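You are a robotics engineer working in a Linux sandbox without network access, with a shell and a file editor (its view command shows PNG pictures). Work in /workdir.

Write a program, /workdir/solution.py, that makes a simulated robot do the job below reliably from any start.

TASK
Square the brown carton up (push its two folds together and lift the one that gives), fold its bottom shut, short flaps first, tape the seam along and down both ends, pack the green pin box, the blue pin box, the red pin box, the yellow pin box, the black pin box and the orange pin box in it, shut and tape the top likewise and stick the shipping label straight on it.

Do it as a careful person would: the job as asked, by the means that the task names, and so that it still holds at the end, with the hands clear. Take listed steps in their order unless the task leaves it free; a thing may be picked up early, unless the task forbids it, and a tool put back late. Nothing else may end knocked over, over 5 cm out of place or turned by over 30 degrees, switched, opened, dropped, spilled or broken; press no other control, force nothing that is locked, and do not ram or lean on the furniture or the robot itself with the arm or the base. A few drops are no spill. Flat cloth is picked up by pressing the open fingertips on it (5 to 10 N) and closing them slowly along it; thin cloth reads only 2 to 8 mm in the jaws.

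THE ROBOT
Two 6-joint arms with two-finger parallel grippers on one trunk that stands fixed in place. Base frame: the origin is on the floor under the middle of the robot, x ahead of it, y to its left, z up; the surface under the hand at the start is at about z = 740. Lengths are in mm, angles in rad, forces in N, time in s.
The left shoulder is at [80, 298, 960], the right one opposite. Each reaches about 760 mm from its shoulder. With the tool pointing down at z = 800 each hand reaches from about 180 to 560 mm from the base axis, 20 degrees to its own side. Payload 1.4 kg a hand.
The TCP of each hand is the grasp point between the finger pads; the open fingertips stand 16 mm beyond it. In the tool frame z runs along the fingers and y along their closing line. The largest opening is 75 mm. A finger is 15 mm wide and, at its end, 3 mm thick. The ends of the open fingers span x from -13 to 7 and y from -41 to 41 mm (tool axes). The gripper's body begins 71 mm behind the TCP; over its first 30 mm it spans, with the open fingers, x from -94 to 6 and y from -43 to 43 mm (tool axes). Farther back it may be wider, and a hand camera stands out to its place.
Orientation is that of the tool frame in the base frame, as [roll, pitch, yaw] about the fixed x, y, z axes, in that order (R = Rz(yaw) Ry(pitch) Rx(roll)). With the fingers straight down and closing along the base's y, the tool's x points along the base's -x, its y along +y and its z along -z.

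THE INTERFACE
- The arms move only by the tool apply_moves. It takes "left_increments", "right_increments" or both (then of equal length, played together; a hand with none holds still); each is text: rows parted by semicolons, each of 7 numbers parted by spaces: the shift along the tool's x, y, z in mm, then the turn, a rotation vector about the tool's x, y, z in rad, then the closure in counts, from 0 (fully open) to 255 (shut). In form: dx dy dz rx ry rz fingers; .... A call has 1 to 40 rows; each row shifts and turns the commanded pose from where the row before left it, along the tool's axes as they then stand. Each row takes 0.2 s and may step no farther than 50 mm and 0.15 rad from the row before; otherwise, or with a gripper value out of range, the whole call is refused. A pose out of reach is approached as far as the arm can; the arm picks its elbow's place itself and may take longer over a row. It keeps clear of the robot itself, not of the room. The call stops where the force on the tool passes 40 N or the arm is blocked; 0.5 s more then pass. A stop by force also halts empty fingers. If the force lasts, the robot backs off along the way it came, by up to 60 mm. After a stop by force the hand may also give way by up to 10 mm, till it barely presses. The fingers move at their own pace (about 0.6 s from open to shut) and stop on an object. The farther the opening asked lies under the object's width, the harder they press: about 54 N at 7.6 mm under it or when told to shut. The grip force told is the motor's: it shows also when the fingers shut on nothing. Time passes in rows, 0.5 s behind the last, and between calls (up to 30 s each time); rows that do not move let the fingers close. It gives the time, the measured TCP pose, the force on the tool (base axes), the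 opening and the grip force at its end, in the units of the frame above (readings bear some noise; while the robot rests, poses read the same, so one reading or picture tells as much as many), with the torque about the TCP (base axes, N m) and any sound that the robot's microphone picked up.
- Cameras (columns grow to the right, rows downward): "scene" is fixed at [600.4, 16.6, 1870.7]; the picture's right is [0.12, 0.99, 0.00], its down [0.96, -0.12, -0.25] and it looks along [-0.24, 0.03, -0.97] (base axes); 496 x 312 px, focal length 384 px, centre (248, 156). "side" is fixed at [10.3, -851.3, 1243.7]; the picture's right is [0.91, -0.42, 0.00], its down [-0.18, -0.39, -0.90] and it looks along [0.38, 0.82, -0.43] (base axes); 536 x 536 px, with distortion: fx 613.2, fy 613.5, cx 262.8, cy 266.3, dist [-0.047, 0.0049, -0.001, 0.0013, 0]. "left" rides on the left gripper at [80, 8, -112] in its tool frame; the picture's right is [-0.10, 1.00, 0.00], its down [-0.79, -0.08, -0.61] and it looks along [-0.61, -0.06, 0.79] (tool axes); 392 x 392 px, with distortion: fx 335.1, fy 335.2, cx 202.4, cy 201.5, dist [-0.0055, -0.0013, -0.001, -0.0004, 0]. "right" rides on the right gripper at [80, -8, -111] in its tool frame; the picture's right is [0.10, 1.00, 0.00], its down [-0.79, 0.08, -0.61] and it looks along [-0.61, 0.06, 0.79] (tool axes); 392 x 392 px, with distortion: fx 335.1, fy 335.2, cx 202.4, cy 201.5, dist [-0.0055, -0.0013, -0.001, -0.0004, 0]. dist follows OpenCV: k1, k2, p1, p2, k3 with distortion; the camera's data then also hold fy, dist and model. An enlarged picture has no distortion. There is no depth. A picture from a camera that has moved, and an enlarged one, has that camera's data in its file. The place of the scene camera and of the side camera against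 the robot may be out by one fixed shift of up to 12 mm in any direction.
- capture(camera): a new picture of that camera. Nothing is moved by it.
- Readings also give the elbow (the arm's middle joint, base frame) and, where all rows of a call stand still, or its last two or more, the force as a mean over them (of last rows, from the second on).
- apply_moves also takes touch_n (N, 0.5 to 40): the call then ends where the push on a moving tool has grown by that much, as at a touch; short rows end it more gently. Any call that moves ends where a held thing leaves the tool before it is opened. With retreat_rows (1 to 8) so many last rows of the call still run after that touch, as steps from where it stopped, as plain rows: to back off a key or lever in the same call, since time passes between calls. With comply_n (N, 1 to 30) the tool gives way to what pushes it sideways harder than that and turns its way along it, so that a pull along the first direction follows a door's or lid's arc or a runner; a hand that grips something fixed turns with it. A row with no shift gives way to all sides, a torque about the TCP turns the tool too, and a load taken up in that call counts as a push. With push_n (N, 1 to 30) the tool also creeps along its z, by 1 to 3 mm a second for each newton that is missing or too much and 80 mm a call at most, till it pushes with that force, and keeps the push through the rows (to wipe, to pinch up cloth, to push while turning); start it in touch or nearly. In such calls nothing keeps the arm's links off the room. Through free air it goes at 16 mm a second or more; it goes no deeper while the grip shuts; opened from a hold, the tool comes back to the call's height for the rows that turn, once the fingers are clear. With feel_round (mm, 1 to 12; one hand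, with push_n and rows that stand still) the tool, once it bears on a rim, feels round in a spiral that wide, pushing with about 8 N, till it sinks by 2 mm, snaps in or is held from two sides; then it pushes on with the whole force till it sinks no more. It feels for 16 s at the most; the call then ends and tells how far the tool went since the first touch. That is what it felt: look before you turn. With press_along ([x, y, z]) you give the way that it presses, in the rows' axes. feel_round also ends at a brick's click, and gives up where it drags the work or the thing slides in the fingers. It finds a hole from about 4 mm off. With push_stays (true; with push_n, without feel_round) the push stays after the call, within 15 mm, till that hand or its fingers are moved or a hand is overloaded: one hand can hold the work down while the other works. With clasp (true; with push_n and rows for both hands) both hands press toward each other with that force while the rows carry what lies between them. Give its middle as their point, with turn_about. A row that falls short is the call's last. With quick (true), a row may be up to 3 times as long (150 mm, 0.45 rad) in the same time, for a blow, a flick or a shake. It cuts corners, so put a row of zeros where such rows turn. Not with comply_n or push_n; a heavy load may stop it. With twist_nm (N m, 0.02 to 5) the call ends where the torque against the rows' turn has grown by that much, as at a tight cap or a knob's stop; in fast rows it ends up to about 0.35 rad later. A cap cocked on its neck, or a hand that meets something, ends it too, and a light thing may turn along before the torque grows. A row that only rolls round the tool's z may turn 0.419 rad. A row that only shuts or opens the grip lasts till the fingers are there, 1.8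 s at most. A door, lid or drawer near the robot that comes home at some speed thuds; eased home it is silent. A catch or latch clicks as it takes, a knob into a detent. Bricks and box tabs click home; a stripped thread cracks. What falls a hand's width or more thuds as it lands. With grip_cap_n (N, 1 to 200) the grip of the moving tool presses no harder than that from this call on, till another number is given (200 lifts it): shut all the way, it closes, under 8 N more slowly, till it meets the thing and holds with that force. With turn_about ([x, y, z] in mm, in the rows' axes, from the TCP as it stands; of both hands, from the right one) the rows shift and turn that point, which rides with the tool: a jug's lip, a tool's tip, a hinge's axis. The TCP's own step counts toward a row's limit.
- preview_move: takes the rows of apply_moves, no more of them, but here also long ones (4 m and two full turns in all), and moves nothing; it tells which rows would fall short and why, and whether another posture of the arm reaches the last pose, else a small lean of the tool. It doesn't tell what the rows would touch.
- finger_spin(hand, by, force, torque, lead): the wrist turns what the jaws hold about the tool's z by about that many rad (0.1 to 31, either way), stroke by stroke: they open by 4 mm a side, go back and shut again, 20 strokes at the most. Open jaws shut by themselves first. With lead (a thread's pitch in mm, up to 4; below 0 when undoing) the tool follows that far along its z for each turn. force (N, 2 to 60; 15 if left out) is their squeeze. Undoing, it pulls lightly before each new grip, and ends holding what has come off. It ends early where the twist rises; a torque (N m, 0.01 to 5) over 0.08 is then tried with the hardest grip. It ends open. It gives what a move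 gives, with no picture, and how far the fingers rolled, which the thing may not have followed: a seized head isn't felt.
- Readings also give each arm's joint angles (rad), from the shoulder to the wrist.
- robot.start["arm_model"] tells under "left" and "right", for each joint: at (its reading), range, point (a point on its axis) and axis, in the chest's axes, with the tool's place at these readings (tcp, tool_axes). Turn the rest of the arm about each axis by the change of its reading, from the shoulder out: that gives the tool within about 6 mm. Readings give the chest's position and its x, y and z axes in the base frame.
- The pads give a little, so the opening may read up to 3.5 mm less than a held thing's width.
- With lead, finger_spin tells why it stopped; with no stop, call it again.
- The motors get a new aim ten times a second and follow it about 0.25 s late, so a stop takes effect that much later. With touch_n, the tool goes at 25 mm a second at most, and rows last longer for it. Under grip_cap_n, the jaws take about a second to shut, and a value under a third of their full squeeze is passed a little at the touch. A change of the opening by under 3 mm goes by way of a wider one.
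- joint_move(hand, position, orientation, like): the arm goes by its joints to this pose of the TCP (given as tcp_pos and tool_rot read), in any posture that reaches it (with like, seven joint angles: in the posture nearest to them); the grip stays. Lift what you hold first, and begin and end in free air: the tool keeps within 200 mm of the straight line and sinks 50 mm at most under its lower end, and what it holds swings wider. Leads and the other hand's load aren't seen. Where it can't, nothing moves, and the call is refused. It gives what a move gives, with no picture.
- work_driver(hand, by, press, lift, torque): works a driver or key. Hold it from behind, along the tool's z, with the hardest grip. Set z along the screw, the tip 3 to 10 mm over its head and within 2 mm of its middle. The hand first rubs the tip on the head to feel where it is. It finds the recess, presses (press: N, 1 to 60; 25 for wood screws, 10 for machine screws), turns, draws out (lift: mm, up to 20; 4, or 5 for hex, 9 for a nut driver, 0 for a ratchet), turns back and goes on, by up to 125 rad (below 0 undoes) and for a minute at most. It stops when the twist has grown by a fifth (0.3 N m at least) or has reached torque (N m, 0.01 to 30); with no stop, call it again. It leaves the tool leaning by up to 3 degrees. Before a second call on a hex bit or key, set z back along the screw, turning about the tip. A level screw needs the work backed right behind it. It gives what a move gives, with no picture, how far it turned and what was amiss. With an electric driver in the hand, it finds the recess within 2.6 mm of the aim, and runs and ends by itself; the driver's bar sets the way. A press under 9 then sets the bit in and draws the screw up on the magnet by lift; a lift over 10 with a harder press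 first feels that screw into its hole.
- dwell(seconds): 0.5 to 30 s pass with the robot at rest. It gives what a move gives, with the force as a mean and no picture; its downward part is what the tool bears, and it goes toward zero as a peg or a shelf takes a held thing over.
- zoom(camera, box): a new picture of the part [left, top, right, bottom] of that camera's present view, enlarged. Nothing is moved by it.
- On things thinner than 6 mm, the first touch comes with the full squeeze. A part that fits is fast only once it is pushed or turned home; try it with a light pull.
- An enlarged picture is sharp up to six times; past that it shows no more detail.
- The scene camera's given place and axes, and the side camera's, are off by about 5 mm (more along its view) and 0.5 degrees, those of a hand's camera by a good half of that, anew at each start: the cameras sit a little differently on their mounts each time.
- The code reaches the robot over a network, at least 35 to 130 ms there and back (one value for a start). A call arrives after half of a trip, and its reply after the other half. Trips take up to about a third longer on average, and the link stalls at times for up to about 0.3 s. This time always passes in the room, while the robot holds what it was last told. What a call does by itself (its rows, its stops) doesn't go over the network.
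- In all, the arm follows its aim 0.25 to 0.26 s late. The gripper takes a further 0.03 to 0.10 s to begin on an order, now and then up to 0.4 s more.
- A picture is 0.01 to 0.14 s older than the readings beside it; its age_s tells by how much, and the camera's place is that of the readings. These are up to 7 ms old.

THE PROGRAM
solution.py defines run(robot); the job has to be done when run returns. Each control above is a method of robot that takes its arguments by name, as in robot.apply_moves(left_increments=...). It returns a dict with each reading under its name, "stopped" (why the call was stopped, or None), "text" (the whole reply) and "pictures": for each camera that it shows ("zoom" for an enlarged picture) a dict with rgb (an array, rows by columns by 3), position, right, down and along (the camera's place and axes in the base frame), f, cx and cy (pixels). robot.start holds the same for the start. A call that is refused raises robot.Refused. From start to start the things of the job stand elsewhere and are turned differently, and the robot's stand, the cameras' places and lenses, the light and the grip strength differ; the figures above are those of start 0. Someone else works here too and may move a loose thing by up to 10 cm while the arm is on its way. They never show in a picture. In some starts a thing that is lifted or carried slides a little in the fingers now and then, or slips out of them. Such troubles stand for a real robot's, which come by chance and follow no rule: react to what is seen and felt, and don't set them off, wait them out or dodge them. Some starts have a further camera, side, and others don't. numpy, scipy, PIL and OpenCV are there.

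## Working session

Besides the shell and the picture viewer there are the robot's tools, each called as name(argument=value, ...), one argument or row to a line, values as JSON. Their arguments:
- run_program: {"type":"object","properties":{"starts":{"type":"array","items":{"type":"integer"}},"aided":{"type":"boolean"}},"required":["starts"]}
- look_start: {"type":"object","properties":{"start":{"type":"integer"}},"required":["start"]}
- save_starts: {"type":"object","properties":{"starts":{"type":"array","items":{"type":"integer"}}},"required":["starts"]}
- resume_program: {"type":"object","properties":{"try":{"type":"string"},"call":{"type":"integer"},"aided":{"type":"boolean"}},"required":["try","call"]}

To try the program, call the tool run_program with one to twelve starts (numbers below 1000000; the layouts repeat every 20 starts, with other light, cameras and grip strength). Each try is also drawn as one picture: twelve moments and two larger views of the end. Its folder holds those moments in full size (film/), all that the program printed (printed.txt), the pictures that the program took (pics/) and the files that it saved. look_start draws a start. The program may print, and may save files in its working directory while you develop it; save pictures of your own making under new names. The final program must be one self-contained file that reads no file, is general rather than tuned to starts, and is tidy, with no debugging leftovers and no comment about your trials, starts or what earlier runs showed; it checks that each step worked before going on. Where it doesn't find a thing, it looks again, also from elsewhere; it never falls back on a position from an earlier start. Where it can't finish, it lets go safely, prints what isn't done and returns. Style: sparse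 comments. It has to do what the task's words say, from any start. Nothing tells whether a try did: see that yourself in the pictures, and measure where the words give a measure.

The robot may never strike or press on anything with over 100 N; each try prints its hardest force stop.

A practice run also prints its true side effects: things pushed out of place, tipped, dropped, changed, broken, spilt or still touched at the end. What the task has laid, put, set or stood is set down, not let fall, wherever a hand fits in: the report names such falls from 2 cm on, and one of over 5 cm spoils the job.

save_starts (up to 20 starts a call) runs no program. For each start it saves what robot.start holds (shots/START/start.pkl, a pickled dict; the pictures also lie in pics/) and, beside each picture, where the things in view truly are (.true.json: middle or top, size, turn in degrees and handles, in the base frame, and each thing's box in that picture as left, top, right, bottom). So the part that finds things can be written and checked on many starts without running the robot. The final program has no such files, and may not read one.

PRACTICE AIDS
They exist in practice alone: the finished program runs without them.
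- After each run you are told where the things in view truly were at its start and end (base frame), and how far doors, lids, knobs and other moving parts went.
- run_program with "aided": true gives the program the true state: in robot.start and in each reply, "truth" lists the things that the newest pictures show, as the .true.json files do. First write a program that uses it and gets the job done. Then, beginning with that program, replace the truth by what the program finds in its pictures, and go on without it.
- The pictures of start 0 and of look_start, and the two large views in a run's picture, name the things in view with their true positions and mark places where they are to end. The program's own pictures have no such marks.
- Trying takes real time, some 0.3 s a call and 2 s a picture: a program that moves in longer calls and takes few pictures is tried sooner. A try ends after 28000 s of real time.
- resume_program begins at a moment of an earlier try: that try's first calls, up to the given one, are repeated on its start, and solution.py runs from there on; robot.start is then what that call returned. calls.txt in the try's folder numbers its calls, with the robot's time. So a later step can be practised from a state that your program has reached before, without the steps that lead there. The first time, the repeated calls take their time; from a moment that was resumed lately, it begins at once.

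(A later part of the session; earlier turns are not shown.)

run_program(
  starts=[0,1,3,4,5,6,9,12],
  aided=true,
)

```text
start 0: the program ran to its end; ended at 344 s after 195 calls; force stops 0; side effects: pk carton back bottom is still touched; pk gun is still touched; picture: runs/047_start0/film.png
truly, at the start (base frame, mm): brown carton middle [435.0, 86.0, 742.0], turned -84.0 degrees; pin box middle [315.0, 317.0, 755.0], turned -93.0 degrees; brown carton inside top [393.0, 82.0, 823.0], turned -84.0 degrees; pin box middle [355.0, 459.0, 755.0], turned -163.0 degrees; pin box middle [396.0, 262.0, 755.0], turned -49.0 degrees; pin box middle [507.0, 438.0, 755.0], turned -114.0 degrees; pin box middle [525.0, 305.0, 755.0], turned -119.0 degrees; pin box middle [601.0, 437.0, 755.0], turned -71.0 degrees; shipping label middle [326.0, -472.0, 815.0], turned -85.0 degrees; brown carton front bottom flap middle [347.0, 78.0, 742.0], turned to 0.0 degrees (shut 90.0, open 0.0); brown carton left bottom flap middle [347.0, 108.0, 748.0], turned to 0.0 degrees (shut 90.0, open 0.0); brown carton back bottom flap middle [362.0, -81.0, 751.0], turned to 0.0 degrees (shut 90.0, open 0.0); brown carton right bottom flap middle [369.0, -111.0, 745.0], turned to -0.0 degrees (shut 90.0, open 0.0); brown carton left wall middle [432.0, 116.0, 748.0], turned to 2.0 degrees (shut 90.0, open 0.0); brown carton back wall middle [451.0, -73.0, 751.0], turned to 178.0 degrees (shut 90.0, open 0.0); brown carton right wall middle [454.0, -103.0, 745.0], turned to 2.0 degrees (shut 90.0, open 0.0)
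truly, at the end (base frame, mm): brown carton middle [319.0, -165.0, 865.0], turned -42.0 degrees; pin box middle [315.0, 317.0, 755.0], turned -93.0 degrees; brown carton inside top [373.0, -104.0, 909.0], turned -42.0 degrees; pin box middle [355.0, 459.0, 755.0], turned -163.0 degrees; pin box middle [396.0, 262.0, 755.0], turned -49.0 degrees; pin box middle [507.0, 438.0, 755.0], turned -114.0 degrees; pin box middle [525.0, 305.0, 755.0], turned -119.0 degrees; pin box middle [601.0, 437.0, 755.0], turned -71.0 degrees; shipping label middle [326.0, -472.0, 815.0], turned -85.0 degrees; brown carton left bottom flap middle [320.0, -58.0, 907.0], turned to 96.2 degrees (shut 90.0, open 0.0); brown carton back bottom flap middle [401.0, -75.0, 915.0], turned to 90.8 degrees (shut 90.0, open 0.0); red tape gun middle [442.0, -143.0, 1077.0], turned 7.0 degrees; brown carton left wall middle [291.0, -30.0, 867.0], turned to 89.3 degrees (shut 90.0, open 0.0); brown carton back wall middle [429.0, -44.0, 869.0], turned to 90.7 degrees (shut 90.0, open 0.0); brown carton front bottom flap middle [334.0, -147.0, 946.0], turned to 38.3 degrees (shut 90.0, open 0.0); brown carton right bottom flap middle [427.0, -152.0, 905.0], turned to 98.7 degrees (shut 90.0, open 0.0)
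truly, parts that move: brown carton front bottom flap turns from 90 (shut) to 0 (open) degrees: 0 at the start, -8.3 to 74.9 on the way, 38.3 at the end; brown carton left bottom flap turns from 90 (shut) to 0 (open) degrees: 0 at the start, 0 to 172 on the way, 96.2 at the end; brown carton back bottom flap turns from 90 (shut) to 0 (open) degrees: 0 at the start, -1.8 to 90.8 on the way, 90.8 at the end; brown carton right bottom flap turns from 90 (shut) to 0 (open) degrees: -0 at the start, -0 to 170 on the way, 98.7 at the end; brown carton left wall turns from 90 (shut) to 0 (open) degrees: 2 at the start, 2 to 135 on the way, 89.3 at the end; brown carton back wall turns from 90 (shut) to 0 (open) degrees: 178 at the start, 45 to 178 on the way, 90.7 at the end; brown carton right wall turns from 90 (shut) to 0 (open) degrees: 2 at the start, 2 to 135 on the way, 88.1 at the end; brown carton left top flap turns from 90 (shut) to 0 (open) degrees: 0 at the start, -1.4 to 0 on the way, -1.4 at the end

start 1: the program ran to its end; ended at 537 s after 317 calls; force stops 0; side effects: none; picture: runs/047_start1/film.png
truly, at the start (base frame, mm): brown carton middle [378.0, 80.0, 742.0], turned -90.0 degrees; pin box middle [650.0, 338.0, 755.0], turned -124.0 degrees; brown carton inside top [336.0, 80.0, 823.0], turned -90.0 degrees; pin box middle [545.0, 404.0, 755.0], turned 3.0 degrees; pin box middle [390.0, 318.0, 755.0], turned 109.0 degrees; pin box middle [310.0, 333.0, 755.0], turned -103.0 degrees; pin box middle [513.0, 264.0, 755.0], turned -161.0 degrees; pin box middle [433.0, 435.0, 755.0], turned -45.0 degrees; shipping label middle [405.0, -471.0, 815.0], turned -82.0 degrees; brown carton back bottom flap middle [289.0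, -80.0, 751.0], turned to 0.0 degrees (shut 90.0, open 0.0); brown carton right bottom flap middle [293.0, -110.0, 745.0], turned to -0.0 degrees (shut 90.0, open 0.0); brown carton front bottom flap middle [289.0, 80.0, 742.0], turned to 0.0 degrees (shut 90.0, open 0.0); brown carton back wall middle [378.0, -80.0, 751.0], turned to 178.0 degrees (shut 90.0, open 0.0); brown carton left bottom flap middle [293.0, 110.0, 748.0], turned to 0.0 degrees (shut 90.0, open 0.0); brown carton right wall middle [378.0, -111.0, 745.0], turned to 2.0 degrees (shut 90.0, open 0.0); brown carton left wall middle [378.0, 110.0, 748.0], turned to 2.0 degrees (shut 90.0, open 0.0)
truly, at the end (base frame, mm): brown carton middle [434.0, -25.0, 790.0], turned -50.0 degrees; pin box middle [653.0, 338.0, 755.0], turned -123.0 degrees; brown carton inside top [371.0, -77.0, 748.0], turned -50.0 degrees; pin box middle [545.0, 404.0, 755.0], turned 3.0 degrees; pin box middle [390.0, 318.0, 755.0], turned 109.0 degrees; pin box middle [310.0, 333.0, 755.0], turned -103.0 degrees; pin box middle [514.0, 266.0, 755.0], turned -162.0 degrees; pin box middle [433.0, 435.0, 755.0], turned -45.0 degrees; shipping label middle [405.0, -471.0, 815.0], turned -82.0 degrees; carton leaflet middle [659.0, 1.0, 885.0], turned -91.0 degrees; label feeder middle [431.0, -468.0, 777.0], turned -82.0 degrees; brown carton back top flap middle [313.0, -134.0, 879.0], turned to 1.1 degrees (shut 90.0, open 0.0); brown carton front top flap middle [433.0, -25.0, 879.0], turned to 1.4 degrees (shut 90.0, open 0.0); brown carton right top flap middle [445.0, -165.0, 875.0], turned to -0.0 degrees (shut 90.0, open 0.0)
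truly, parts that move: brown carton back bottom flap turns from 90 (shut) to 0 (open) degrees: 0 at the start, -2.1 to 90.4 on the way, 90.4 at the end; brown carton right bottom flap turns from 90 (shut) to 0 (open) degrees: -0 at the start, -0 to 166.7 on the way, 90 at the end; brown carton front bottom flap turns from 90 (shut) to 0 (open) degrees: 0 at the start, -4.3 to 90.4 on the way, 90.3 at the end; brown carton back wall turns from 90 (shut) to 0 (open) degrees: 178 at the start, 45 to 178 on the way, 92.4 at the end; brown carton left bottom flap turns from 90 (shut) to 0 (open) degrees: 0 at the start, 0 to 172 on the way, 91.3 at the end; brown carton right wall turns from 90 (shut) to 0 (open) degrees: 2 at the start, 2 to 135 on the way, 87.6 at the end; brown carton left wall turns from 90 (shut) to 0 (open) degrees: 2 at the start, 2 to 100.9 on the way, 87.6 at the end; brown carton left top flap turns from 90 (shut) to 0 (open) degrees: 0 at the start, 0 to 1.3 on the way, 1 at the end

start 3: the program ran to its end; ended at 197 s after 100 calls; force stops 0; side effects: none; picture: runs/047_start3/film.png
truly, at the start (base frame, mm): brown carton middle [375.0, 85.0, 742.0], turned -90.0 degrees; pin box middle [326.0, 305.0, 755.0], turned 16.0 degrees; brown carton inside top [333.0, 85.0, 823.0], turned -90.0 degrees; pin box middle [276.0, 470.0, 755.0], turned 135.0 degrees; pin box middle [512.0, 443.0, 755.0], turned -129.0 degrees; pin box middle [420.0, 339.0, 755.0], turned -84.0 degrees; pin box middle [534.0, 323.0, 755.0], turned 176.0 degrees; pin box middle [473.0, 244.0, 755.0], turned 148.0 degrees; shipping label middle [375.0, -445.0, 815.0], turned -90.0 degrees; brown carton back bottom flap middle [286.0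, -75.0, 751.0], turned to 0.0 degrees (shut 90.0, open 0.0); brown carton front bottom flap middle [286.0, 85.0, 742.0], turned to 0.0 degrees (shut 90.0, open 0.0); brown carton left bottom flap middle [290.0, 115.0, 748.0], turned to 0.0 degrees (shut 90.0, open 0.0); brown carton back wall middle [375.0, -75.0, 751.0], turned to 178.0 degrees (shut 90.0, open 0.0); brown carton left wall middle [375.0, 115.0, 748.0], turned to 2.0 degrees (shut 90.0, open 0.0); brown carton back top flap middle [464.0, -75.0, 751.0], turned to 0.0 degrees (shut 90.0, open 0.0); brown carton front top flap middle [464.0, 85.0, 742.0], turned to 0.0 degrees (shut 90.0, open 0.0)
truly, at the end (base frame, mm): brown carton middle [378.0, 73.0, 742.0], turned -93.0 degrees; pin box middle [326.0, 305.0, 755.0], turned 16.0 degrees; brown carton inside top [336.0, 75.0, 823.0], turned -93.0 degrees; pin box middle [276.0, 470.0, 755.0], turned 135.0 degrees; pin box middle [512.0, 443.0, 755.0], turned -129.0 degrees; pin box middle [420.0, 339.0, 755.0], turned -84.0 degrees; pin box middle [534.0, 323.0, 755.0], turned 176.0 degrees; pin box middle [473.0, 244.0, 755.0], turned 148.0 degrees; shipping label middle [375.0, -445.0, 815.0], turned -90.0 degrees; brown carton back wall middle [377.0, 40.0, 902.0], turned to 102.0 degrees (shut 90.0, open 0.0); brown carton back bottom flap middle [288.0, 44.0, 902.0], turned to 0.0 degrees (shut 90.0, open 0.0); brown carton back top flap middle [466.0, 36.0, 902.0], turned to 0.0 degrees (shut 90.0, open 0.0); brown carton right wall middle [373.0, -55.0, 822.0], turned to 78.0 degrees (shut 90.0, open 0.0); brown carton right bottom flap middle [288.0, -51.0, 821.0], turned to 0.0 degrees (shut 90.0, open 0.0); brown carton right top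 flap middle [457.0, -59.0, 821.0], turned to 0.1 degrees (shut 90.0, open 0.0); brown carton left wall middle [383.0, 168.0, 822.0], turned to 78.0 degrees (shut 90.0, open 0.0)
truly, parts that move: brown carton back bottom flap turns from 90 (shut) to 0 (open) degrees: 0 at the start, 0 to 0 on the way, 0 at the end; brown carton front bottom flap turns from 90 (shut) to 0 (open) degrees: 0 at the start, 0 to 0.7 on the way, 0.6 at the end; brown carton left bottom flap turns from 90 (shut) to 0 (open) degrees: 0 at the start, 0 to 0 on the way, 0 at the end; brown carton back wall turns from 90 (shut) to 0 (open) degrees: 178 at the start, 45 to 178 on the way, 102 at the end; brown carton left wall turns from 90 (shut) to 0 (open) degrees: 2 at the start, 2 to 135 on the way, 78 at the end; brown carton back top flap turns from 90 (shut) to 0 (open) degrees: 0 at the start, 0 to 0 on the way, 0 at the end; brown carton front top flap turns from 90 (shut) to 0 (open) degrees: 0 at the start, 0 to 0.1 on the way, 0.1 at the end; brown carton left top flap turns from 90 (shut) to 0 (open) degrees: 0 at the start, 0 to 1.3 on the way, 1.3 at the end

start 4: the program ran to its end; ended at 171 s after 91 calls; force stops 0; side effects: pk carton back is still touched; picture: runs/047_start4/film.png
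truly, at the start (base frame, mm): brown carton middle [304.0, -27.0, 742.0], turned -82.0 degrees; pin box middle [208.0, 188.0, 755.0], turned 95.0 degrees; brown carton inside top [262.0, -33.0, 823.0], turned -82.0 degrees; pin box middle [288.0, 354.0, 755.0], turned 60.0 degrees; pin box middle [316.0, 188.0, 755.0], turned 138.0 degrees; pin box middle [529.0, 258.0, 755.0], turned -24.0 degrees; pin box middle [435.0, 200.0, 755.0], turned -101.0 degrees; pin box middle [562.0, 366.0, 755.0], turned -151.0 degrees; shipping label middle [413.0, -562.0, 815.0], turned -109.0 degrees; brown carton left wall middle [300.0, 3.0, 748.0], turned to 2.0 degrees (shut 90.0, open 0.0); brown carton left bottom flap middle [215.0, -9.0, 748.0], turned to 0.0 degrees (shut 90.0, open 0.0); brown carton front bottom flap middle [216.0, -39.0, 742.0], turned to 0.0 degrees (shut 90.0, open 0.0); brown carton left top flap middle [384.0, 14.0, 748.0], turned to 0.0 degrees (shut 90.0, open 0.0); brown carton front top flap middle [392.0, -15.0, 742.0], turned to 0.0 degrees (shut 90.0, open 0.0); brown carton back wall middle [326.0, -185.0, 751.0], turned to 178.0 degrees (shut 90.0, open 0.0); brown carton back bottom flap middle [238.0, -198.0, 751.0], turned to 0.0 degrees (shut 90.0, open 0.0)
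truly, at the end (base frame, mm): brown carton middle [306.0, 72.0, 742.0], turned -89.0 degrees; pin box middle [209.0, 215.0, 755.0], turned 91.0 degrees; brown carton inside top [264.0, 71.0, 823.0], turned -89.0 degrees; pin box middle [288.0, 354.0, 755.0], turned 60.0 degrees; pin box middle [311.0, 219.0, 755.0], turned 153.0 degrees; pin box middle [529.0, 258.0, 755.0], turned -24.0 degrees; pin box middle [437.0, 219.0, 755.0], turned -101.0 degrees; pin box middle [562.0, 366.0, 755.0], turned -151.0 degrees; shipping label middle [413.0, -562.0, 815.0], turned -109.0 degrees; brown carton right wall middle [310.0, -118.0, 745.0], turned to 2.0 degrees (shut 90.0, open 0.0); brown carton left wall middle [305.0, 102.0, 748.0], turned to 2.0 degrees (shut 90.0, open 0.0); brown carton front top flap middle [394.0, 74.0, 742.0], turned to 0.0 degrees (shut 90.0, open 0.0); brown carton back wall middle [309.0, -88.0, 751.0], turned to 178.0 degrees (shut 90.0, open 0.0); brown carton right top flap middle [394.0, -116.0, 745.0], turned to -0.0 degrees (shut 90.0, open 0.0); brown carton right bottom flap middle [225.0, -120.0, 745.0], turned to -0.0 degrees (shut 90.0, open 0.0); brown carton left top flap middle [390.0, 104.0, 748.0], turned to 0.0 degrees (shut 90.0, open 0.0)
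truly, parts that move: brown carton left wall turns from 90 (shut) to 0 (open) degrees: 2 at the start, 2 to 2 on the way, 2 at the end; brown carton left bottom flap turns from 90 (shut) to 0 (open) degrees: 0 at the start, 0 to 0 on the way, 0 at the end; brown carton front bottom flap turns from 90 (shut) to 0 (open) degrees: 0 at the start, 0 to 0.1 on the way, 0.1 at the end; brown carton left top flap turns from 90 (shut) to 0 (open) degrees: 0 at the start, 0 to 0 on the way, 0 at the end; brown carton front top flap turns from 90 (shut) to 0 (open) degrees: 0 at the start, 0 to 0 on the way, 0 at the end; brown carton back wall turns from 90 (shut) to 0 (open) degrees: 178 at the start, 178 to 178 on the way, 178 at the end; brown carton back bottom flap turns from 90 (shut) to 0 (open) degrees: 0 at the start, 0 to 0 on the way, 0 at the end; brown carton right bottom flap turns from 90 (shut) to 0 (open) degrees: -0 at the start, -0 to -0 on the way, -0 at the end

start 5: the program ran to its end; ended at 290 s after 158 calls; force stops 0; side effects: pk carton is still touched; pk carton back bottom is still touched; picture: runs/047_start5/film.png
truly, at the start (base frame, mm): brown carton middle [375.0, 85.0, 742.0], turned -90.0 degrees; pin box middle [485.0, 466.0, 755.0], turned 18.0 degrees; brown carton inside top [333.0, 85.0, 823.0], turned -90.0 degrees; pin box middle [252.0, 391.0, 755.0], turned -11.0 degrees; pin box middle [270.0, 489.0, 755.0], turned 87.0 degrees; pin box middle [386.0, 443.0, 755.0], turned 118.0 degrees; pin box middle [549.0, 364.0, 755.0], turned -82.0 degrees; pin box middle [466.0, 275.0, 755.0], turned -149.0 degrees; shipping label middle [375.0, -445.0, 815.0], turned -90.0 degrees; brown carton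 back bottom flap middle [286.0, -75.0, 751.0], turned to 0.0 degrees (shut 90.0, open 0.0); brown carton front bottom flap middle [286.0, 85.0, 742.0], turned to 0.0 degrees (shut 90.0, open 0.0); brown carton left bottom flap middle [290.0, 115.0, 748.0], turned to 0.0 degrees (shut 90.0, open 0.0); brown carton back wall middle [375.0, -75.0, 751.0], turned to 178.0 degrees (shut 90.0, open 0.0); brown carton left wall middle [375.0, 115.0, 748.0], turned to 2.0 degrees (shut 90.0, open 0.0); brown carton back top flap middle [464.0, -75.0, 751.0], turned to 0.0 degrees (shut 90.0, open 0.0); brown carton front top flap middle [464.0, 85.0, 742.0], turned to 0.0 degrees (shut 90.0, open 0.0)
truly, at the end (base frame, mm): brown carton middle [334.0, -175.0, 875.0], turned -42.0 degrees; pin box middle [485.0, 466.0, 755.0], turned 18.0 degrees; brown carton inside top [389.0, -113.0, 914.0], turned -42.0 degrees; pin box middle [252.0, 391.0, 755.0], turned -11.0 degrees; pin box middle [270.0, 489.0, 755.0], turned 87.0 degrees; pin box middle [386.0, 443.0, 755.0], turned 118.0 degrees; pin box middle [549.0, 364.0, 755.0], turned -82.0 degrees; pin box middle [466.0, 275.0, 755.0], turned -149.0 degrees; shipping label middle [375.0, -445.0, 815.0], turned -90.0 degrees; brown carton front bottom flap middle [335.0, -173.0, 964.0], turned to -1.3 degrees (shut 90.0, open 0.0); brown carton back bottom flap middle [450.0, -55.0, 958.0], turned to 0.2 degrees (shut 90.0, open 0.0); brown carton left bottom flap middle [338.0, -68.0, 913.0], turned to 94.5 degrees (shut 90.0, open 0.0); brown carton front top flap middle [332.0, -177.0, 786.0], turned to 0.6 degrees (shut 90.0, open 0.0); brown carton right bottom flap middle [446.0, -162.0, 914.0], turned to 94.8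 degrees (shut 90.0, open 0.0); brown carton back wall middle [448.0, -58.0, 870.0], turned to 92.4 degrees (shut 90.0, open 0.0); brown carton left wall middle [308.0, -41.0, 872.0], turned to 87.6 degrees (shut 90.0, open 0.0)
truly, parts that move: brown carton back bottom flap turns from 90 (shut) to 0 (open) degrees: 0 at the start, -0.9 to 72.2 on the way, 0.2 at the end; brown carton front bottom flap turns from 90 (shut) to 0 (open) degrees: 0 at the start, -9.9 to 0.5 on the way, -1.3 at the end; brown carton left bottom flap turns from 90 (shut) to 0 (open) degrees: 0 at the start, 0 to 166.4 on the way, 94.5 at the end; brown carton back wall turns from 90 (shut) to 0 (open) degrees: 178 at the start, 45 to 178 on the way, 92.4 at the end; brown carton left wall turns from 90 (shut) to 0 (open) degrees: 2 at the start, 2 to 135 on the way, 87.6 at the end; brown carton back top flap turns from 90 (shut) to 0 (open) degrees: 0 at the start, 0 to 0.3 on the way, 0.3 at the end; brown carton front top flap turns from 90 (shut) to 0 (open) degrees: 0 at the start, -3.5 to 5 on the way, 0.6 at the end; brown carton left top flap turns from 90 (shut) to 0 (open) degrees: 0 at the start, 0 to 0 on the way, 0 at the end

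start 6: the program ran to its end; ended at 163 s after 103 calls; force stops 0; side effects: none; picture: runs/047_start6/film.png
truly, at the start (base frame, mm): brown carton middle [339.0, -93.0, 742.0], turned -90.0 degrees; pin box middle [318.0, 136.0, 755.0], turned 20.0 degrees; brown carton inside top [297.0, -93.0, 823.0], turned -90.0 degrees; pin box middle [225.0, 219.0, 755.0], turned -111.0 degrees; pin box middle [309.0, 316.0, 755.0], turned -179.0 degrees; pin box middle [521.0, 259.0, 755.0], turned 89.0 degrees; pin box middle [466.0, 135.0, 755.0], turned -159.0 degrees; pin box middle [334.0, 217.0, 755.0], turned 4.0 degrees; shipping label middle [307.0, -613.0, 815.0], turned -69.0 degrees; brown carton left bottom flap middle [255.0, -63.0, 748.0], turned to 0.0 degrees (shut 90.0, open 0.0); brown carton front bottom flap middle [251.0, -93.0, 742.0], turned to 0.0 degrees (shut 90.0, open 0.0); brown carton left wall middle [340.0, -63.0, 748.0], turned to 2.0 degrees (shut 90.0, open 0.0); brown carton left top flap middle [424.0, -63.0, 748.0], turned to 0.0 degrees (shut 90.0, open 0.0); brown carton front top flap middle [428.0, -94.0, 742.0], turned to 0.0 degrees (shut 90.0, open 0.0); brown carton back bottom flap middle [250.0, -253.0, 751.0], turned to 0.0 degrees (shut 90.0, open 0.0); brown carton back wall middle [339.0, -253.0, 751.0], turned to 178.0 degrees (shut 90.0, open 0.0)
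truly, at the end (base frame, mm): brown carton middle [334.0, 31.0, 742.0], turned -96.0 degrees; pin box middle [411.0, 309.0, 755.0], turned 81.0 degrees; brown carton inside top [293.0, 35.0, 823.0], turned -96.0 degrees; pin box middle [225.0, 219.0, 755.0], turned -111.0 degrees; pin box middle [309.0, 316.0, 755.0], turned -179.0 degrees; pin box middle [521.0, 259.0, 755.0], turned 89.0 degrees; pin box middle [450.0, 167.0, 755.0], turned 161.0 degrees; pin box middle [334.0, 217.0, 755.0], turned 4.0 degrees; shipping label middle [307.0, -613.0, 815.0], turned -69.0 degrees; brown carton right wall middle [315.0, -158.0, 745.0], turned to 2.0 degrees (shut 90.0, open 0.0); brown carton back wall middle [318.0, -128.0, 751.0], turned to 178.0 degrees (shut 90.0, open 0.0); brown carton right top flap middle [399.0, -167.0, 745.0], turned to -0.0 degrees (shut 90.0, open 0.0); brown carton back top flap middle [406.0, -137.0, 751.0], turned to 0.0 degrees (shut 90.0, open 0.0); brown carton front top flap middle [423.0, 22.0, 742.0], turned to 0.0 degrees (shut 90.0, open 0.0); brown carton right bottom flap middle [230.0, -149.0, 745.0], turned to -0.0 degrees (shut 90.0, open 0.0); brown carton left wall middle [338.0, 61.0, 748.0], turned to 2.0 degrees (shut 90.0, open 0.0)
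truly, parts that move: brown carton left bottom flap turns from 90 (shut) to 0 (open) degrees: 0 at the start, 0 to 0 on the way, 0 at the end; brown carton front bottom flap turns from 90 (shut) to 0 (open) degrees: 0 at the start, 0 to 0.1 on the way, 0.1 at the end; brown carton left wall turns from 90 (shut) to 0 (open) degrees: 2 at the start, 2 to 2 on the way, 2 at the end; brown carton left top flap turns from 90 (shut) to 0 (open) degrees: 0 at the start, 0 to 0 on the way, 0 at the end; brown carton front top flap turns from 90 (shut) to 0 (open) degrees: 0 at the start, 0 to 0.1 on the way, 0 at the end; brown carton back bottom flap turns from 90 (shut) to 0 (open) degrees: 0 at the start, 0 to 0 on the way, 0 at the end; brown carton back wall turns from 90 (shut) to 0 (open) degrees: 178 at the start, 178 to 178 on the way, 178 at the end; brown carton right bottom flap turns from 90 (shut) to 0 (open) degrees: -0 at the start, -0 to -0 on the way, -0 at the end

start 9: the program ran to its end; ended at 264 s after 131 calls; force stops 0; side effects: none; picture: runs/047_start9/film.png
truly, at the start (base frame, mm): brown carton middle [302.0, 130.0, 742.0], turned -90.0 degrees; pin box middle [315.0, 465.0, 755.0], turned -4.0 degrees; brown carton inside top [260.0, 130.0, 823.0], turned -90.0 degrees; pin box middle [385.0, 287.0, 755.0], turned 0.0 degrees; pin box middle [436.0, 457.0, 755.0], turned 110.0 degrees; pin box middle [298.0, 385.0, 755.0], turned 14.0 degrees; pin box middle [250.0, 300.0, 755.0], turned -20.0 degrees; pin box middle [521.0, 387.0, 755.0], turned -75.0 degrees; shipping label middle [246.0, -429.0, 815.0], turned -80.0 degrees; brown carton back wall middle [301.0, -30.0, 751.0], turned to 178.0 degrees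 (shut 90.0, open 0.0); brown carton back bottom flap middle [212.0, -29.0, 751.0], turned to 0.0 degrees (shut 90.0, open 0.0); brown carton front bottom flap middle [213.0, 131.0, 742.0], turned to 0.0 degrees (shut 90.0, open 0.0); brown carton left wall middle [302.0, 160.0, 748.0], turned to 2.0 degrees (shut 90.0, open 0.0); brown carton left bottom flap middle [217.0, 161.0, 748.0], turned to 0.0 degrees (shut 90.0, open 0.0); brown carton back top flap middle [390.0, -30.0, 751.0], turned to 0.0 degrees (shut 90.0, open 0.0); brown carton front top flap middle [391.0, 130.0, 742.0], turned to 0.0 degrees (shut 90.0, open 0.0)
truly, at the end (base frame, mm): brown carton middle [347.0, -59.0, 742.0], turned -92.0 degrees; pin box middle [315.0, 465.0, 755.0], turned -4.0 degrees; brown carton inside top [305.0, -58.0, 823.0], turned -92.0 degrees; pin box middle [385.0, 287.0, 755.0], turned 0.0 degrees; pin box middle [436.0, 457.0, 755.0], turned 110.0 degrees; pin box middle [298.0, 385.0, 755.0], turned 14.0 degrees; pin box middle [250.0, 300.0, 755.0], turned -20.0 degrees; pin box middle [521.0, 387.0, 755.0], turned -75.0 degrees; shipping label middle [246.0, -429.0, 815.0], turned -80.0 degrees; brown carton back bottom flap middle [258.0, -72.0, 905.0], turned to 0.1 degrees (shut 90.0, open 0.0); brown carton back wall middle [347.0, -75.0, 905.0], turned to 95.6 degrees (shut 90.0, open 0.0); brown carton back top flap middle [435.0, -78.0, 905.0], turned to 0.0 degrees (shut 90.0, open 0.0); brown carton right bottom flap middle [258.0, -176.0, 823.0], turned to 0.1 degrees (shut 90.0, open 0.0); brown carton right wall middle [343.0, -179.0, 823.0], turned to 84.4 degrees (shut 90.0, open 0.0); brown carton left bottom flap middle [266.0, 48.0,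 823.0], turned to 0.0 degrees (shut 90.0, open 0.0); brown carton left wall middle [351.0, 45.0, 823.0], turned to 84.4 degrees (shut 90.0, open 0.0)
truly, parts that move: brown carton back wall turns from 90 (shut) to 0 (open) degrees: 178 at the start, 45 to 178 on the way, 95.6 at the end; brown carton back bottom flap turns from 90 (shut) to 0 (open) degrees: 0 at the start, 0 to 0.1 on the way, 0.1 at the end; brown carton front bottom flap turns from 90 (shut) to 0 (open) degrees: 0 at the start, 0 to 0.6 on the way, 0.6 at the end; brown carton left wall turns from 90 (shut) to 0 (open) degrees: 2 at the start, 2 to 135 on the way, 84.4 at the end; brown carton left bottom flap turns from 90 (shut) to 0 (open) degrees: 0 at the start, 0 to 0 on the way, 0 at the end; brown carton back top flap turns from 90 (shut) to 0 (open) degrees: 0 at the start, 0 to 0 on the way, 0 at the end; brown carton front top flap turns from 90 (shut) to 0 (open) degrees: 0 at the start, 0 to 0.1 on the way, 0.1 at the end; brown carton left top flap turns from 90 (shut) to 0 (open) degrees: 0 at the start, 0 to 0 on the way, 0 at the end

start 12: the program ran to its end; ended at 148 s after 76 calls; force stops 1, the hardest at 40 N; side effects: none; picture: runs/047_start12/film.png
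truly, at the start (base frame, mm): brown carton middle [329.0, 134.0, 742.0], turned -94.0 degrees; pin box middle [259.0, 349.0, 755.0], turned -42.0 degrees; brown carton inside top [287.0, 137.0, 823.0], turned -94.0 degrees; pin box middle [303.0, 535.0, 755.0], turned -102.0 degrees; pin box middle [368.0, 302.0, 755.0], turned -172.0 degrees; pin box middle [379.0, 430.0, 755.0], turned 80.0 degrees; pin box middle [482.0, 370.0, 755.0], turned -17.0 degrees; pin box middle [530.0, 520.0, 755.0], turned -52.0 degrees; shipping label middle [376.0, -434.0, 815.0], turned -70.0 degrees; brown carton back bottom flap middle [230.0, -20.0, 751.0], turned to 0.0 degrees (shut 90.0, open 0.0); brown carton back wall middle [319.0, -25.0, 751.0], turned to 178.0 degrees (shut 90.0, open 0.0); brown carton front bottom flap middle [240.0, 140.0, 742.0], turned to 0.0 degrees (shut 90.0, open 0.0); brown carton left bottom flap middle [246.0, 169.0, 748.0], turned to 0.0 degrees (shut 90.0, open 0.0); brown carton left wall middle [331.0, 164.0, 748.0], turned to 2.0 degrees (shut 90.0, open 0.0); brown carton back top flap middle [407.0, -31.0, 751.0], turned to 0.0 degrees (shut 90.0, open 0.0); brown carton front top flap middle [417.0, 129.0, 742.0], turned to 0.0 degrees (shut 90.0, open 0.0)
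truly, at the end (base frame, mm): brown carton middle [327.0, 104.0, 742.0], turned -93.0 degrees; pin box middle [259.0, 349.0, 755.0], turned -42.0 degrees; brown carton inside top [285.0, 107.0, 823.0], turned -93.0 degrees; pin box middle [303.0, 535.0, 755.0], turned -102.0 degrees; pin box middle [368.0, 302.0, 755.0], turned -172.0 degrees; pin box middle [379.0, 430.0, 755.0], turned 80.0 degrees; pin box middle [482.0, 370.0, 755.0], turned -17.0 degrees; pin box middle [530.0, 520.0, 755.0], turned -52.0 degrees; shipping label middle [376.0, -434.0, 815.0], turned -70.0 degrees; brown carton left wall middle [329.0, 134.0, 748.0], turned to 2.0 degrees (shut 90.0, open 0.0); brown carton right wall middle [316.0, -86.0, 745.0], turned to 2.0 degrees (shut 90.0, open 0.0); brown carton left top flap middle [414.0, 130.0, 748.0], turned to 0.0 degrees (shut 90.0, open 0.0); brown carton back wall middle [318.0, -55.0, 751.0], turned to 178.0 degrees (shut 90.0, open 0.0); brown carton right bottom flap middle [231.0, -80.0, 745.0], turned to 0.0 degrees (shut 90.0, open 0.0); brown carton left bottom flap middle [244.0, 139.0, 748.0], turned to 0.0 degrees (shut 90.0, open 0.0); brown carton front top flap middle [416.0, 99.0, 742.0], turned to 0.0 degrees (shut 90.0, open 0.0)
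truly, parts that move: brown carton back bottom flap turns from 90 (shut) to 0 (open) degrees: 0 at the start, 0 to 0 on the way, 0 at the end; brown carton back wall turns from 90 (shut) to 0 (open) degrees: 178 at the start, 178 to 178 on the way, 178 at the end; brown carton front bottom flap turns from 90 (shut) to 0 (open) degrees: 0 at the start, 0 to 0 on the way, 0 at the end; brown carton left bottom flap turns from 90 (shut) to 0 (open) degrees: 0 at the start, 0 to 0 on the way, 0 at the end; brown carton left wall turns from 90 (shut) to 0 (open) degrees: 2 at the start, 2 to 2 on the way, 2 at the end; brown carton back top flap turns from 90 (shut) to 0 (open) degrees: 0 at the start, 0 to 0 on the way, 0 at the end; brown carton front top flap turns from 90 (shut) to 0 (open) degrees: 0 at the start, 0 to 0 on the way, 0 at the end; brown carton left top flap turns from 90 (shut) to 0 (open) degrees: 0 at the start, 0 to 0 on the way, 0 at the end
```

```bash
cd /workdir; for k in 0 1 3 4 5 6 9 12; do echo "== $k"; grep -E "GAVE|failed|Error|STOP|SOUND|TEXT" runs/047_start$k/log.txt | cut -c1-130 | head -9; tail -n 3 runs/047_start$k/log.txt | grep -v -E "GAVE|failed" | cut -c1-150; done
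```

```text
== 0
GAVE UP in tape the tape did not take
343s #195 failed end C[319, -165, 865] yaw-42 tilt89 fbf=38 gun[442, -143, 1077] yaw7 tilt103 lbf=96 rbf=99 box[315, 317, 755]t0 b
343s #193 roll -55 12 [0.2 -51.5 12.6] [3.2 -2.1 0.0] 0 
== 1
   STOP 113 stopped in row 1 (right hand): the held thing left the tool; the commanded pose is now the
   STOP 114 stopped in row 2 (right hand): the held thing left the tool; the commanded pose is now the
   SOUND 189 ['heard: snap']
   SOUND 225 ['heard: snap']
534s #315 failed the green pin box was missed C[434, -25, 790] yaw-50 tilt90 box[652, 338, 757]t5 box[545, 404, 755]t0 box[390, 31
TypeError: can't multiply sequence by non-int of type 'numpy.bool'
                ~~~~~~~~~~~~~~~~~~~~~~~~~~~~~~~^~~~~~~~~~~~~~~~~~~~~~~~~~~~~~~~~
TypeError: can't multiply sequence by non-int of type 'numpy.bool'

== 3
194s #100 failed the carton was not found as it should stand C[378, 73, 742] yaw-93 tilt0 backW=102 leftW=78 rightW=78 box[326, 30
TypeError: can't multiply sequence by non-int of type 'numpy.bool'
                ~~~~~~~~~~~~~~~~~~~~~~~~~~~~~~~^~~~~~~~~~~~~~~~~~~~~~~~~~~~~~~~~
TypeError: can't multiply sequence by non-int of type 'numpy.bool'

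== 4
168s #89 failed the fingers are not at the carton's folds C[306, 72, 742] yaw-89 tilt0 backW=178 box[209, 215, 755]t0 box[288, 354
TypeError: can't multiply sequence by non-int of type 'numpy.bool'
                ~~~~~~~~~~~~~~~~~~~~~~~~~~~~~~~^~~~~~~~~~~~~~~~~~~~~~~~~~~~~~~~~
TypeError: can't multiply sequence by non-int of type 'numpy.bool'

== 5
   STOP 124 stopped in row 1 (left hand): the held thing left the tool; the commanded pose is now the 
   STOP 125 stopped in row 2 (right hand): the held thing left the tool; the commanded pose is now the
   STOP 156 stopped in row 7 (left hand): the arm was blocked; the commanded pose is now the measured 
GAVE UP in shut_bottom stopped in row 7 (left hand): the arm was blocked; the commanded pose is now the measured one
290s #158 failed end C[334, -175, 875] yaw-42 tilt92 lbf=94 rbf=95 box[485, 466, 755]t0 box[252, 391, 755]t0 box[270, 489, 755]t0 
   STOP 156 stopped in row 7 (left hand): the arm was blocked; the commanded pose is now the measured 
== 6
161s #101 failed the fingers are not at the carton's folds C[334, 27, 742] yaw-96 tilt0 backW=178 box[411, 309, 755]t0 box[225, 21
TypeError: can't multiply sequence by non-int of type 'numpy.bool'
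                ~~~~~~~~~~~~~~~~~~~~~~~~~~~~~~~^~~~~~~~~~~~~~~~~~~~~~~~~~~~~~~~~
TypeError: can't multiply sequence by non-int of type 'numpy.bool'

== 9
   TEXT 36 right hand out of reach, approached as far as the arm can: row 4 (row 4: the arm would meet the robot's body; short by 
   TEXT 37 right hand out of reach, approached as far as the arm can: row 1 (row 1: the arm would meet the robot's body; short by 
   TEXT 38 right hand out of reach, approached as far as the arm can: row 1 (row 1: the arm would meet the robot's body; short by 
263s #131 failed the carton was not found as it should stand C[347, -59, 742] yaw-92 tilt0 backW=96 leftW=84 rightW=84 box[315, 46
TypeError: can't multiply sequence by non-int of type 'numpy.bool'
                ~~~~~~~~~~~~~~~~~~~~~~~~~~~~~~~^~~~~~~~~~~~~~~~~~~~~~~~~~~~~~~~~
TypeError: can't multiply sequence by non-int of type 'numpy.bool'

== 12
   STOP 73 stopped in row 3 (left hand): the force on the tool passed its limit at 40 N (the readings
146s #75 failed stopped in row 3 (left hand): the force on the tool passed its limit at 40 N (the readings C[327, 104, 742] yaw-93
TypeError: can't multiply sequence by non-int of type 'numpy.bool'
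                ~~~~~~~~~~~~~~~~~~~~~~~~~~~~~~~^~~~~~~~~~~~~~~~~~~~~~~~~~~~~~~~~
TypeError: can't multiply sequence by non-int of type 'numpy.bool'
```

```bash
cd /workdir && for k in 3 4 6 12; do echo "== $k"; grep -v -E "CHECKPOINT|^ *(File|~|self|return|for|Type|step|getattr)" runs/047_start$k/log.txt | cut -c1-175 | tail -n 12; done
```

```text
== 3
175s #93 locate 2 (0.10,0.08,0.24,0.06,0.05,0.05) <376,67,740|-2.2> from <374,57,740|-0.1> C[378, 73, 742] yaw-93 tilt0 leftW=78
175s #94 locate 2 (0.21,0.22,0.23,0.18,0.09,0.09) <376,67,740|-2.1> from <374,57,740|-0.1> C[378, 73, 742] yaw-93 tilt0 leftW=78
183s #96 locate 2 (0.14,0.10,0.15,0.08,0.09,0.05) <374,66,740|-2.4> from <374,57,740|-0.1> C[378, 73, 742] yaw-93 tilt0 backW=102 leftW=78 rightW=78
194s #98 locate 2 (0.10,0.06,0.16,0.05,0.06,0.07) <375,65,740|-2.0> from <374,57,740|-0.1> C[378, 73, 742] yaw-93 tilt0 backW=102 leftW=78 rightW=78
194s #100 failed the carton was not found as it should stand C[378, 73, 742] yaw-93 tilt0 backW=102 leftW=78 rightW=78 box[326, 305, 755]t0 box[276, 470, 755]t0 box[512, 443, 
    raise Failed("the carton was not found as it should stand")
<run_path>.Failed: the carton was not found as it should stand

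During handling of the above exception, another exception occurred:

Traceback (most recent call last):

== 4
134s #68 flat 0.29 <302,-23,740|6.6> C[309, -31, 742] yaw-83 tilt0 gun[177, -549, 769] yaw-16 tilt0
150s #78 flat 0.29 <308,-24,740|4.3> C[314, -33, 742] yaw-86 tilt0 gun[177, -549, 769] yaw-16 tilt0
168s #87 squeezed 0.19 3.50 [21.5 35.0 68.8] [-6.7 -159.9 14.9] [0.3 0.0 -0.8] [-0.3 -0.4 0.0] 
168s #89 failed the fingers are not at the carton's folds C[306, 72, 742] yaw-89 tilt0 backW=178 box[209, 215, 755]t0 box[288, 354, 755]t0 box[311, 219, 755]t0 box[529, 258, 7
^^^^^^^^^^^^^^^^^^^^^^^^^^^^^^^^^^^^^^^^^
    raise Failed(trouble)
<run_path>.Failed: the fingers are not at the carton's folds

During handling of the above exception, another exception occurred:

Traceback (most recent call last):

== 6
131s #80 gripped green 43.80 [-0.2 0.0 2.2] [1.4 0.1 -1.9] C[339, -93, 742] yaw-90 tilt0
144s #90 flat 0.29 <338,-88,740|-0.3> C[339, -93, 742] yaw-90 tilt0 gun[510, -582, 769] yaw-95 tilt0
161s #99 squeezed -0.82 3.34 [13.0 22.4 74.3] [-21.9 -152.9 10.4] [-0.1 0.2 -1.0] [-0.4 -0.8 0.6] 
161s #101 failed the fingers are not at the carton's folds C[334, 27, 742] yaw-96 tilt0 backW=178 box[411, 309, 755]t0 box[225, 219, 755]t0 box[309, 316, 755]t0 box[521, 259, 
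^^^^^^^^^^^^^^^^^^^^^^^^^^^^^^^^^^^^^^^^^
    raise Failed(trouble)
<run_path>.Failed: the fingers are not at the carton's folds

During handling of the above exception, another exception occurred:

Traceback (most recent call last):

== 12
97s #49 flat 0.31 <326,132,740|-3.7> C[329, 134, 742] yaw-94 tilt0
115s #57 flat 0.30 <326,113,740|-3.6> C[329, 115, 742] yaw-93 tilt0
135s #67 flat 0.31 <324,98,740|-3.7> C[327, 100, 742] yaw-94 tilt0
   STOP 73 stopped in row 3 (left hand): the force on the tool passed its limit at 40 N (the readings
146s #75 failed stopped in row 3 (left hand): the force on the tool passed its limit at 40 N (the readings C[327, 104, 742] yaw-93 tilt0 backW=178 box[259, 349, 755]t0 box[303
)
<run_path>.Failed: stopped in row 3 (left hand): the force on the tool passed its limit at 40 N (the readings are from after the stop); the commanded pose is now the measured 

During handling of the above exception, another exception occurred:

Traceback (most recent call last):
```

```bash
cd /workdir && grep -h -E "squeezed|lifted" runs/047_start{0,1,3,5,9}/log.txt | cut -c1-170; for k in 0 1 3 5 9; do echo "== $k"; grep -E " locate" runs/047_start$k/log.txt | cut -c1-190; done
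```

```text
129s #66 squeezed -0.81 4.12 [13.3 103.9 4.0] [14.4 -272.8 1.4] [-3.0 26.4 0.9] [2.4 -27.3 1.3] 
134s #67 lifted 10.32 [13.4 104.0 3.8] [14.1 -256.6 68.4] [-3.2 24.7 -0.7] [1.4 -23.7 8.8] 
115s #63 squeezed -1.23 2.40 [19.8 104.7 3.7] [18.6 -272.7 1.3] [1.1 26.6 1.2] [-0.7 -26.9 -0.1] 
119s #64 lifted 10.09 [19.0 104.7 3.2] [32.4 -257.0 65.4] [0.6 25.2 0.0] [-1.6 -25.3 8.2] 
126s #67 squeezed -0.84 3.01 [18.4 106.9 3.2] [12.7 -270.2 0.7] [0.5 26.8 2.4] [-1.6 -26.7 0.8] 
131s #68 lifted 9.81 [18.1 106.2 3.1] [14.3 -256.8 59.5] [0.2 26.8 0.8] [-2.1 -26.5 7.5] 
137s #73 squeezed -0.88 3.41 [15.9 104.7 3.8] [15.9 -272.1 1.5] [-0.5 25.8 2.8] [-1.1 -25.8 -0.1] 
142s #74 lifted 13.88 [14.6 103.8 3.8] [33.4 -252.2 71.4] [-1.4 24.3 -0.5] [-1.0 -24.2 9.1] 
159s #78 squeezed -3.65 4.55 [15.7 107.0 0.4] [17.3 -273.1 4.0] [-0.2 26.9 2.7] [-1.2 -28.1 0.7] 
163s #79 lifted 7.68 [16.0 107.1 0.4] [20.5 -260.2 61.8] [-0.7 26.2 -0.1] [-1.4 -27.2 7.6] 
== 0
179s #93 locate 0 (0.28,0.24,0.22,0.10,0.07,0.06) <433,34,740|7.0> from <432,38,740|6.8> C[436, 24, 742] yaw-84 tilt0
208s #110 locate 0 (0.56) <361,-43,740|0.9> from <368,-40,740|0.0> C[283, -42, 869] yaw-89 tilt90
228s #122 locate 0 (0.51) <361,-44,740|0.8> from <361,-43,740|0.9> C[283, -43, 869] yaw-90 tilt90
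250s #135 locate 0 (0.48) <376,-97,740|43.0> from <380,-105,740|44.0> C[318, -150, 869] yaw-46 tilt90
290s #157 locate 0 (0.31) <375,-106,740|48.4> from <376,-97,740|43.0> C[321, -164, 865] yaw-42 tilt89 fbf=38 lbf=95
== 1
165s #90 locate 2 (0.14,0.12,0.35,0.06,0.04,0.04) <376,103,740|-1.6> from <374,80,740|-0.3> C[379, 96, 742] yaw-91 tilt0 leftW=83
196s #106 locate 0 (0.40) <353,-40,740|-1.1> from <364,-40,740|0.0> C[279, -52, 869] yaw-91 tilt90 rightW=96
218s #120 locate 0 (0.52) <354,-37,740|-1.0> from <353,-40,740|-1.1> C[279, -43, 869] yaw-91 tilt90
241s #133 locate 0 (0.41) <371,-99,740|44.0> from <380,-105,740|44.0> C[319, -159, 869] yaw-45 tilt90
260s #145 locate 0 (0.42) <384,-107,740|43.8> from <380,-105,740|44.0> C[331, -167, 869] yaw-45 tilt90
301s #167 locate 0 (0.31) <381,-105,740|46.0> from <384,-107,740|43.8> C[328, -170, 869] yaw-43 tilt90 lbf=95
418s #242 locate 0 (0.39) <379,-101,740|47.0> from <383,-107,740|46.0> C[328, -166, 869] yaw-43 tilt90
441s #256 locate 0 (0.41) <357,-36,740|1.5> from <364,-40,740|0.0> C[281, -40, 869] yaw-88 tilt90
472s #274 locate 0 (0.45) <350,-38,740|1.2> from <364,-40,740|0.0> C[368, -42, 905] yaw-88 tilt180
500s #292 locate 0 (0.45) <352,-43,740|0.5> from <364,-40,740|0.0> C[440, -45, 790] yaw-90 tilt90
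500s #293 locate 0 (0.45) <353,-43,740|0.5> from <352,-43,740|0.5> C[440, -45, 790] yaw-90 tilt90
521s #304 locate 0 (0.43) <368,-75,740|40.3> from <364,-75,740|40.0> C[434, -25, 790] yaw-50 tilt90
== 3
175s #93 locate 2 (0.10,0.08,0.24,0.06,0.05,0.05) <376,67,740|-2.2> from <374,57,740|-0.1> C[378, 73, 742] yaw-93 tilt0 leftW=78
175s #94 locate 2 (0.21,0.22,0.23,0.18,0.09,0.09) <376,67,740|-2.1> from <374,57,740|-0.1> C[378, 73, 742] yaw-93 tilt0 leftW=78
183s #96 locate 2 (0.14,0.10,0.15,0.08,0.09,0.05) <374,66,740|-2.4> from <374,57,740|-0.1> C[378, 73, 742] yaw-93 tilt0 backW=102 leftW=78 rightW=78
194s #98 locate 2 (0.10,0.06,0.16,0.05,0.06,0.07) <375,65,740|-2.0> from <374,57,740|-0.1> C[378, 73, 742] yaw-93 tilt0 backW=102 leftW=78 rightW=78
  File "/workdir/src/g_carton.py", line 48, in locate
== 5
187s #99 locate 2 (0.20,0.14,0.36,0.13,0.10,0.08) <360,89,740|0.3> from <355,69,740|0.5> C[364, 83, 742] yaw-90 tilt0 leftW=82
218s #115 locate 0 (0.45) <329,-42,740|-0.1> from <330,-40,740|0.0> C[248, -53, 869] yaw-91 tilt90 rightW=94
242s #131 locate 0 (0.50) <328,-42,740|0.2> from <329,-42,740|-0.1> C[247, -49, 869] yaw-90 tilt90 rbf=95
264s #144 locate 0 (0.43) <382,-101,740|44.5> from <380,-105,740|44.0> C[328, -164, 869] yaw-45 tilt90 rbf=95
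== 9
212s #105 locate 2 (0.09,0.05,0.12,-0.01,-0.01,0.01) <315,82,740|-0.1> from <308,90,740|-0.3> C[318, 112, 742] yaw-90 tilt0 backW=96 gun[494, -443, 769] yaw74 tilt0 leftW=84
212s #106 locate 0 (0.31,0.26,0.25,0.21,0.07,0.07) <315,152,740|-0.2> from <308,90,740|-0.3> C[318, 112, 742] yaw-90 tilt0 backW=96 gun[494, -443, 769] yaw74 tilt0 leftW=84
251s #124 locate 0 (0.10) <347,-64,740|-3.6> from <321,-40,740|0.0> C[347, -59, 742] yaw-92 tilt0 gun[494, -443, 769] yaw74 tilt0 rightW=84
251s #125 locate 0 (0.22) <351,-65,740|-1.8> from <321,-40,740|0.0> C[347, -59, 742] yaw-92 tilt0 gun[494, -443, 769] yaw74 tilt0 rightW=84
254s #127 locate 0 (0.11) <285,-88,740|22.1> from <321,-40,740|0.0> C[347, -59, 742] yaw-92 tilt0 backW=96 rightW=84
263s #129 locate 0 (0.15) <327,-78,740|-3.0> from <321,-40,740|0.0> C[347, -59, 742] yaw-92 tilt0 backW=96 leftW=84 rightW=84
ile "/workdir/src/g_carton.py", line 48, in locate
```

```bash
cd /workdir && for k in 0 1 5; do echo "== $k"; grep -A12 "CHECKPOINT ready_bottom" runs/047_start$k/log.txt | grep -v CHECK| cut -c1-190; done; sed -n 72,76p runs/047_start12/calls.txt | cut -c1-200; sed -n 150,158p runs/047_start5/calls.txt | cut -c1-160; ls runs/047_start5 | head -30 | tr '\n' ' '
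```

```text
== 0
258s #141 pinch 2.80 
262s #142 far55 
262s #142 clasp (55,0.70,45) 0.91 
274s #148 far90 [56.7 39.3 222.2] C[328, -147, 882] yaw-43 tilt95 bbf=33 lbf=95
283s #153 near90 [67.8 34.6 219.3] [-17.4 -62.0 192.3] C[342, -141, 869] yaw-42 tilt91 bbf=31 fbf=67 lbf=95
286s #155 shut [19.4 34.6 182.4] 
290s #157 locate 0 (0.31) <375,-106,740|48.4> from <376,-97,740|43.0> C[321, -164, 865] yaw-42 tilt89 fbf=38 lbf=95
298s #163 above 0.99 (0.93,0.01) 
308s #169 holding 
321s #175 roll -92 12 [0.1 -90.3 17.1] [-0.0 -1.0 0.0] 0 
322s #176 roll -92 12 [-0.1 -91.4 16.6] [0.0 -1.4 0.0] 0 
== 1
269s #151 pinch 2.70 
273s #152 far55 
273s #152 clasp (55,0.70,45) 0.91 
285s #158 far90 [24.6 39.9 182.0] C[328, -170, 869] yaw-43 tilt90 lbf=95
294s #163 near90 [22.2 39.7 182.3] [-25.7 -61.0 177.3] C[327, -171, 869] yaw-43 tilt90 lbf=95
297s #165 shut [-1.0 39.6 183.5] 
301s #167 locate 0 (0.31) <381,-105,740|46.0> from <384,-107,740|43.8> C[328, -170, 869] yaw-43 tilt90 lbf=95
313s #174 above 1.00 False 
323s #180 holding 
331s #185 roll -92 12 [-0.0 -88.9 8.5] [0.0 -1.8 0.0] 1 
332s #186 roll -92 12 [0.4 -89.3 8.7] [-0.2 -3.5 0.0] 1 
== 5
273s #150 pinch 2.60 
277s #151 far55 
277s #151 clasp (55,0.70,45) 0.91 
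   STOP 156 stopped in row 7 (left hand): the arm was blocked; the commanded pose is now the measured 
GAVE UP in shut_bottom stopped in row 7 (left hand): the arm was blocked; the commanded pose is now the measured one
290s #158 failed end C[334, -175, 875] yaw-42 tilt92 lbf=94 rbf=95 box[485, 466, 755]t0 box[252, 391, 755]t0 box[270, 489, 755]t0 box[386, 443, 755]t0 box[549, 364, 755]t0 box[466, 275, 755]
72 145.0 s apply_moves
73 146.1 s apply_moves
74 146.2 s zoom
75 146.5 s capture
76 147.6 s apply_moves
150 273.3 s apply_moves
151 276.7 s apply_moves
152 281.0 s apply_moves
153 282.7 s apply_moves
154 284.9 s apply_moves
155 286.9 s apply_moves
156 289.7 s apply_moves
157 289.8 s zoom
158 290.1 s capture
calls.txt ck_calibrate.pkl ck_clear_work_spot.pkl ck_crease_shorts.pkl ck_park_gun.pkl ck_ready_bottom.pkl ck_square.pkl ck_stand_inverted.pkl film film.png log.txt pics printed.txt s01_failed_side.png s02_failed.png solution.py v_115.pkl v_131.pkl v_144.pkl v_99.pkl 
```

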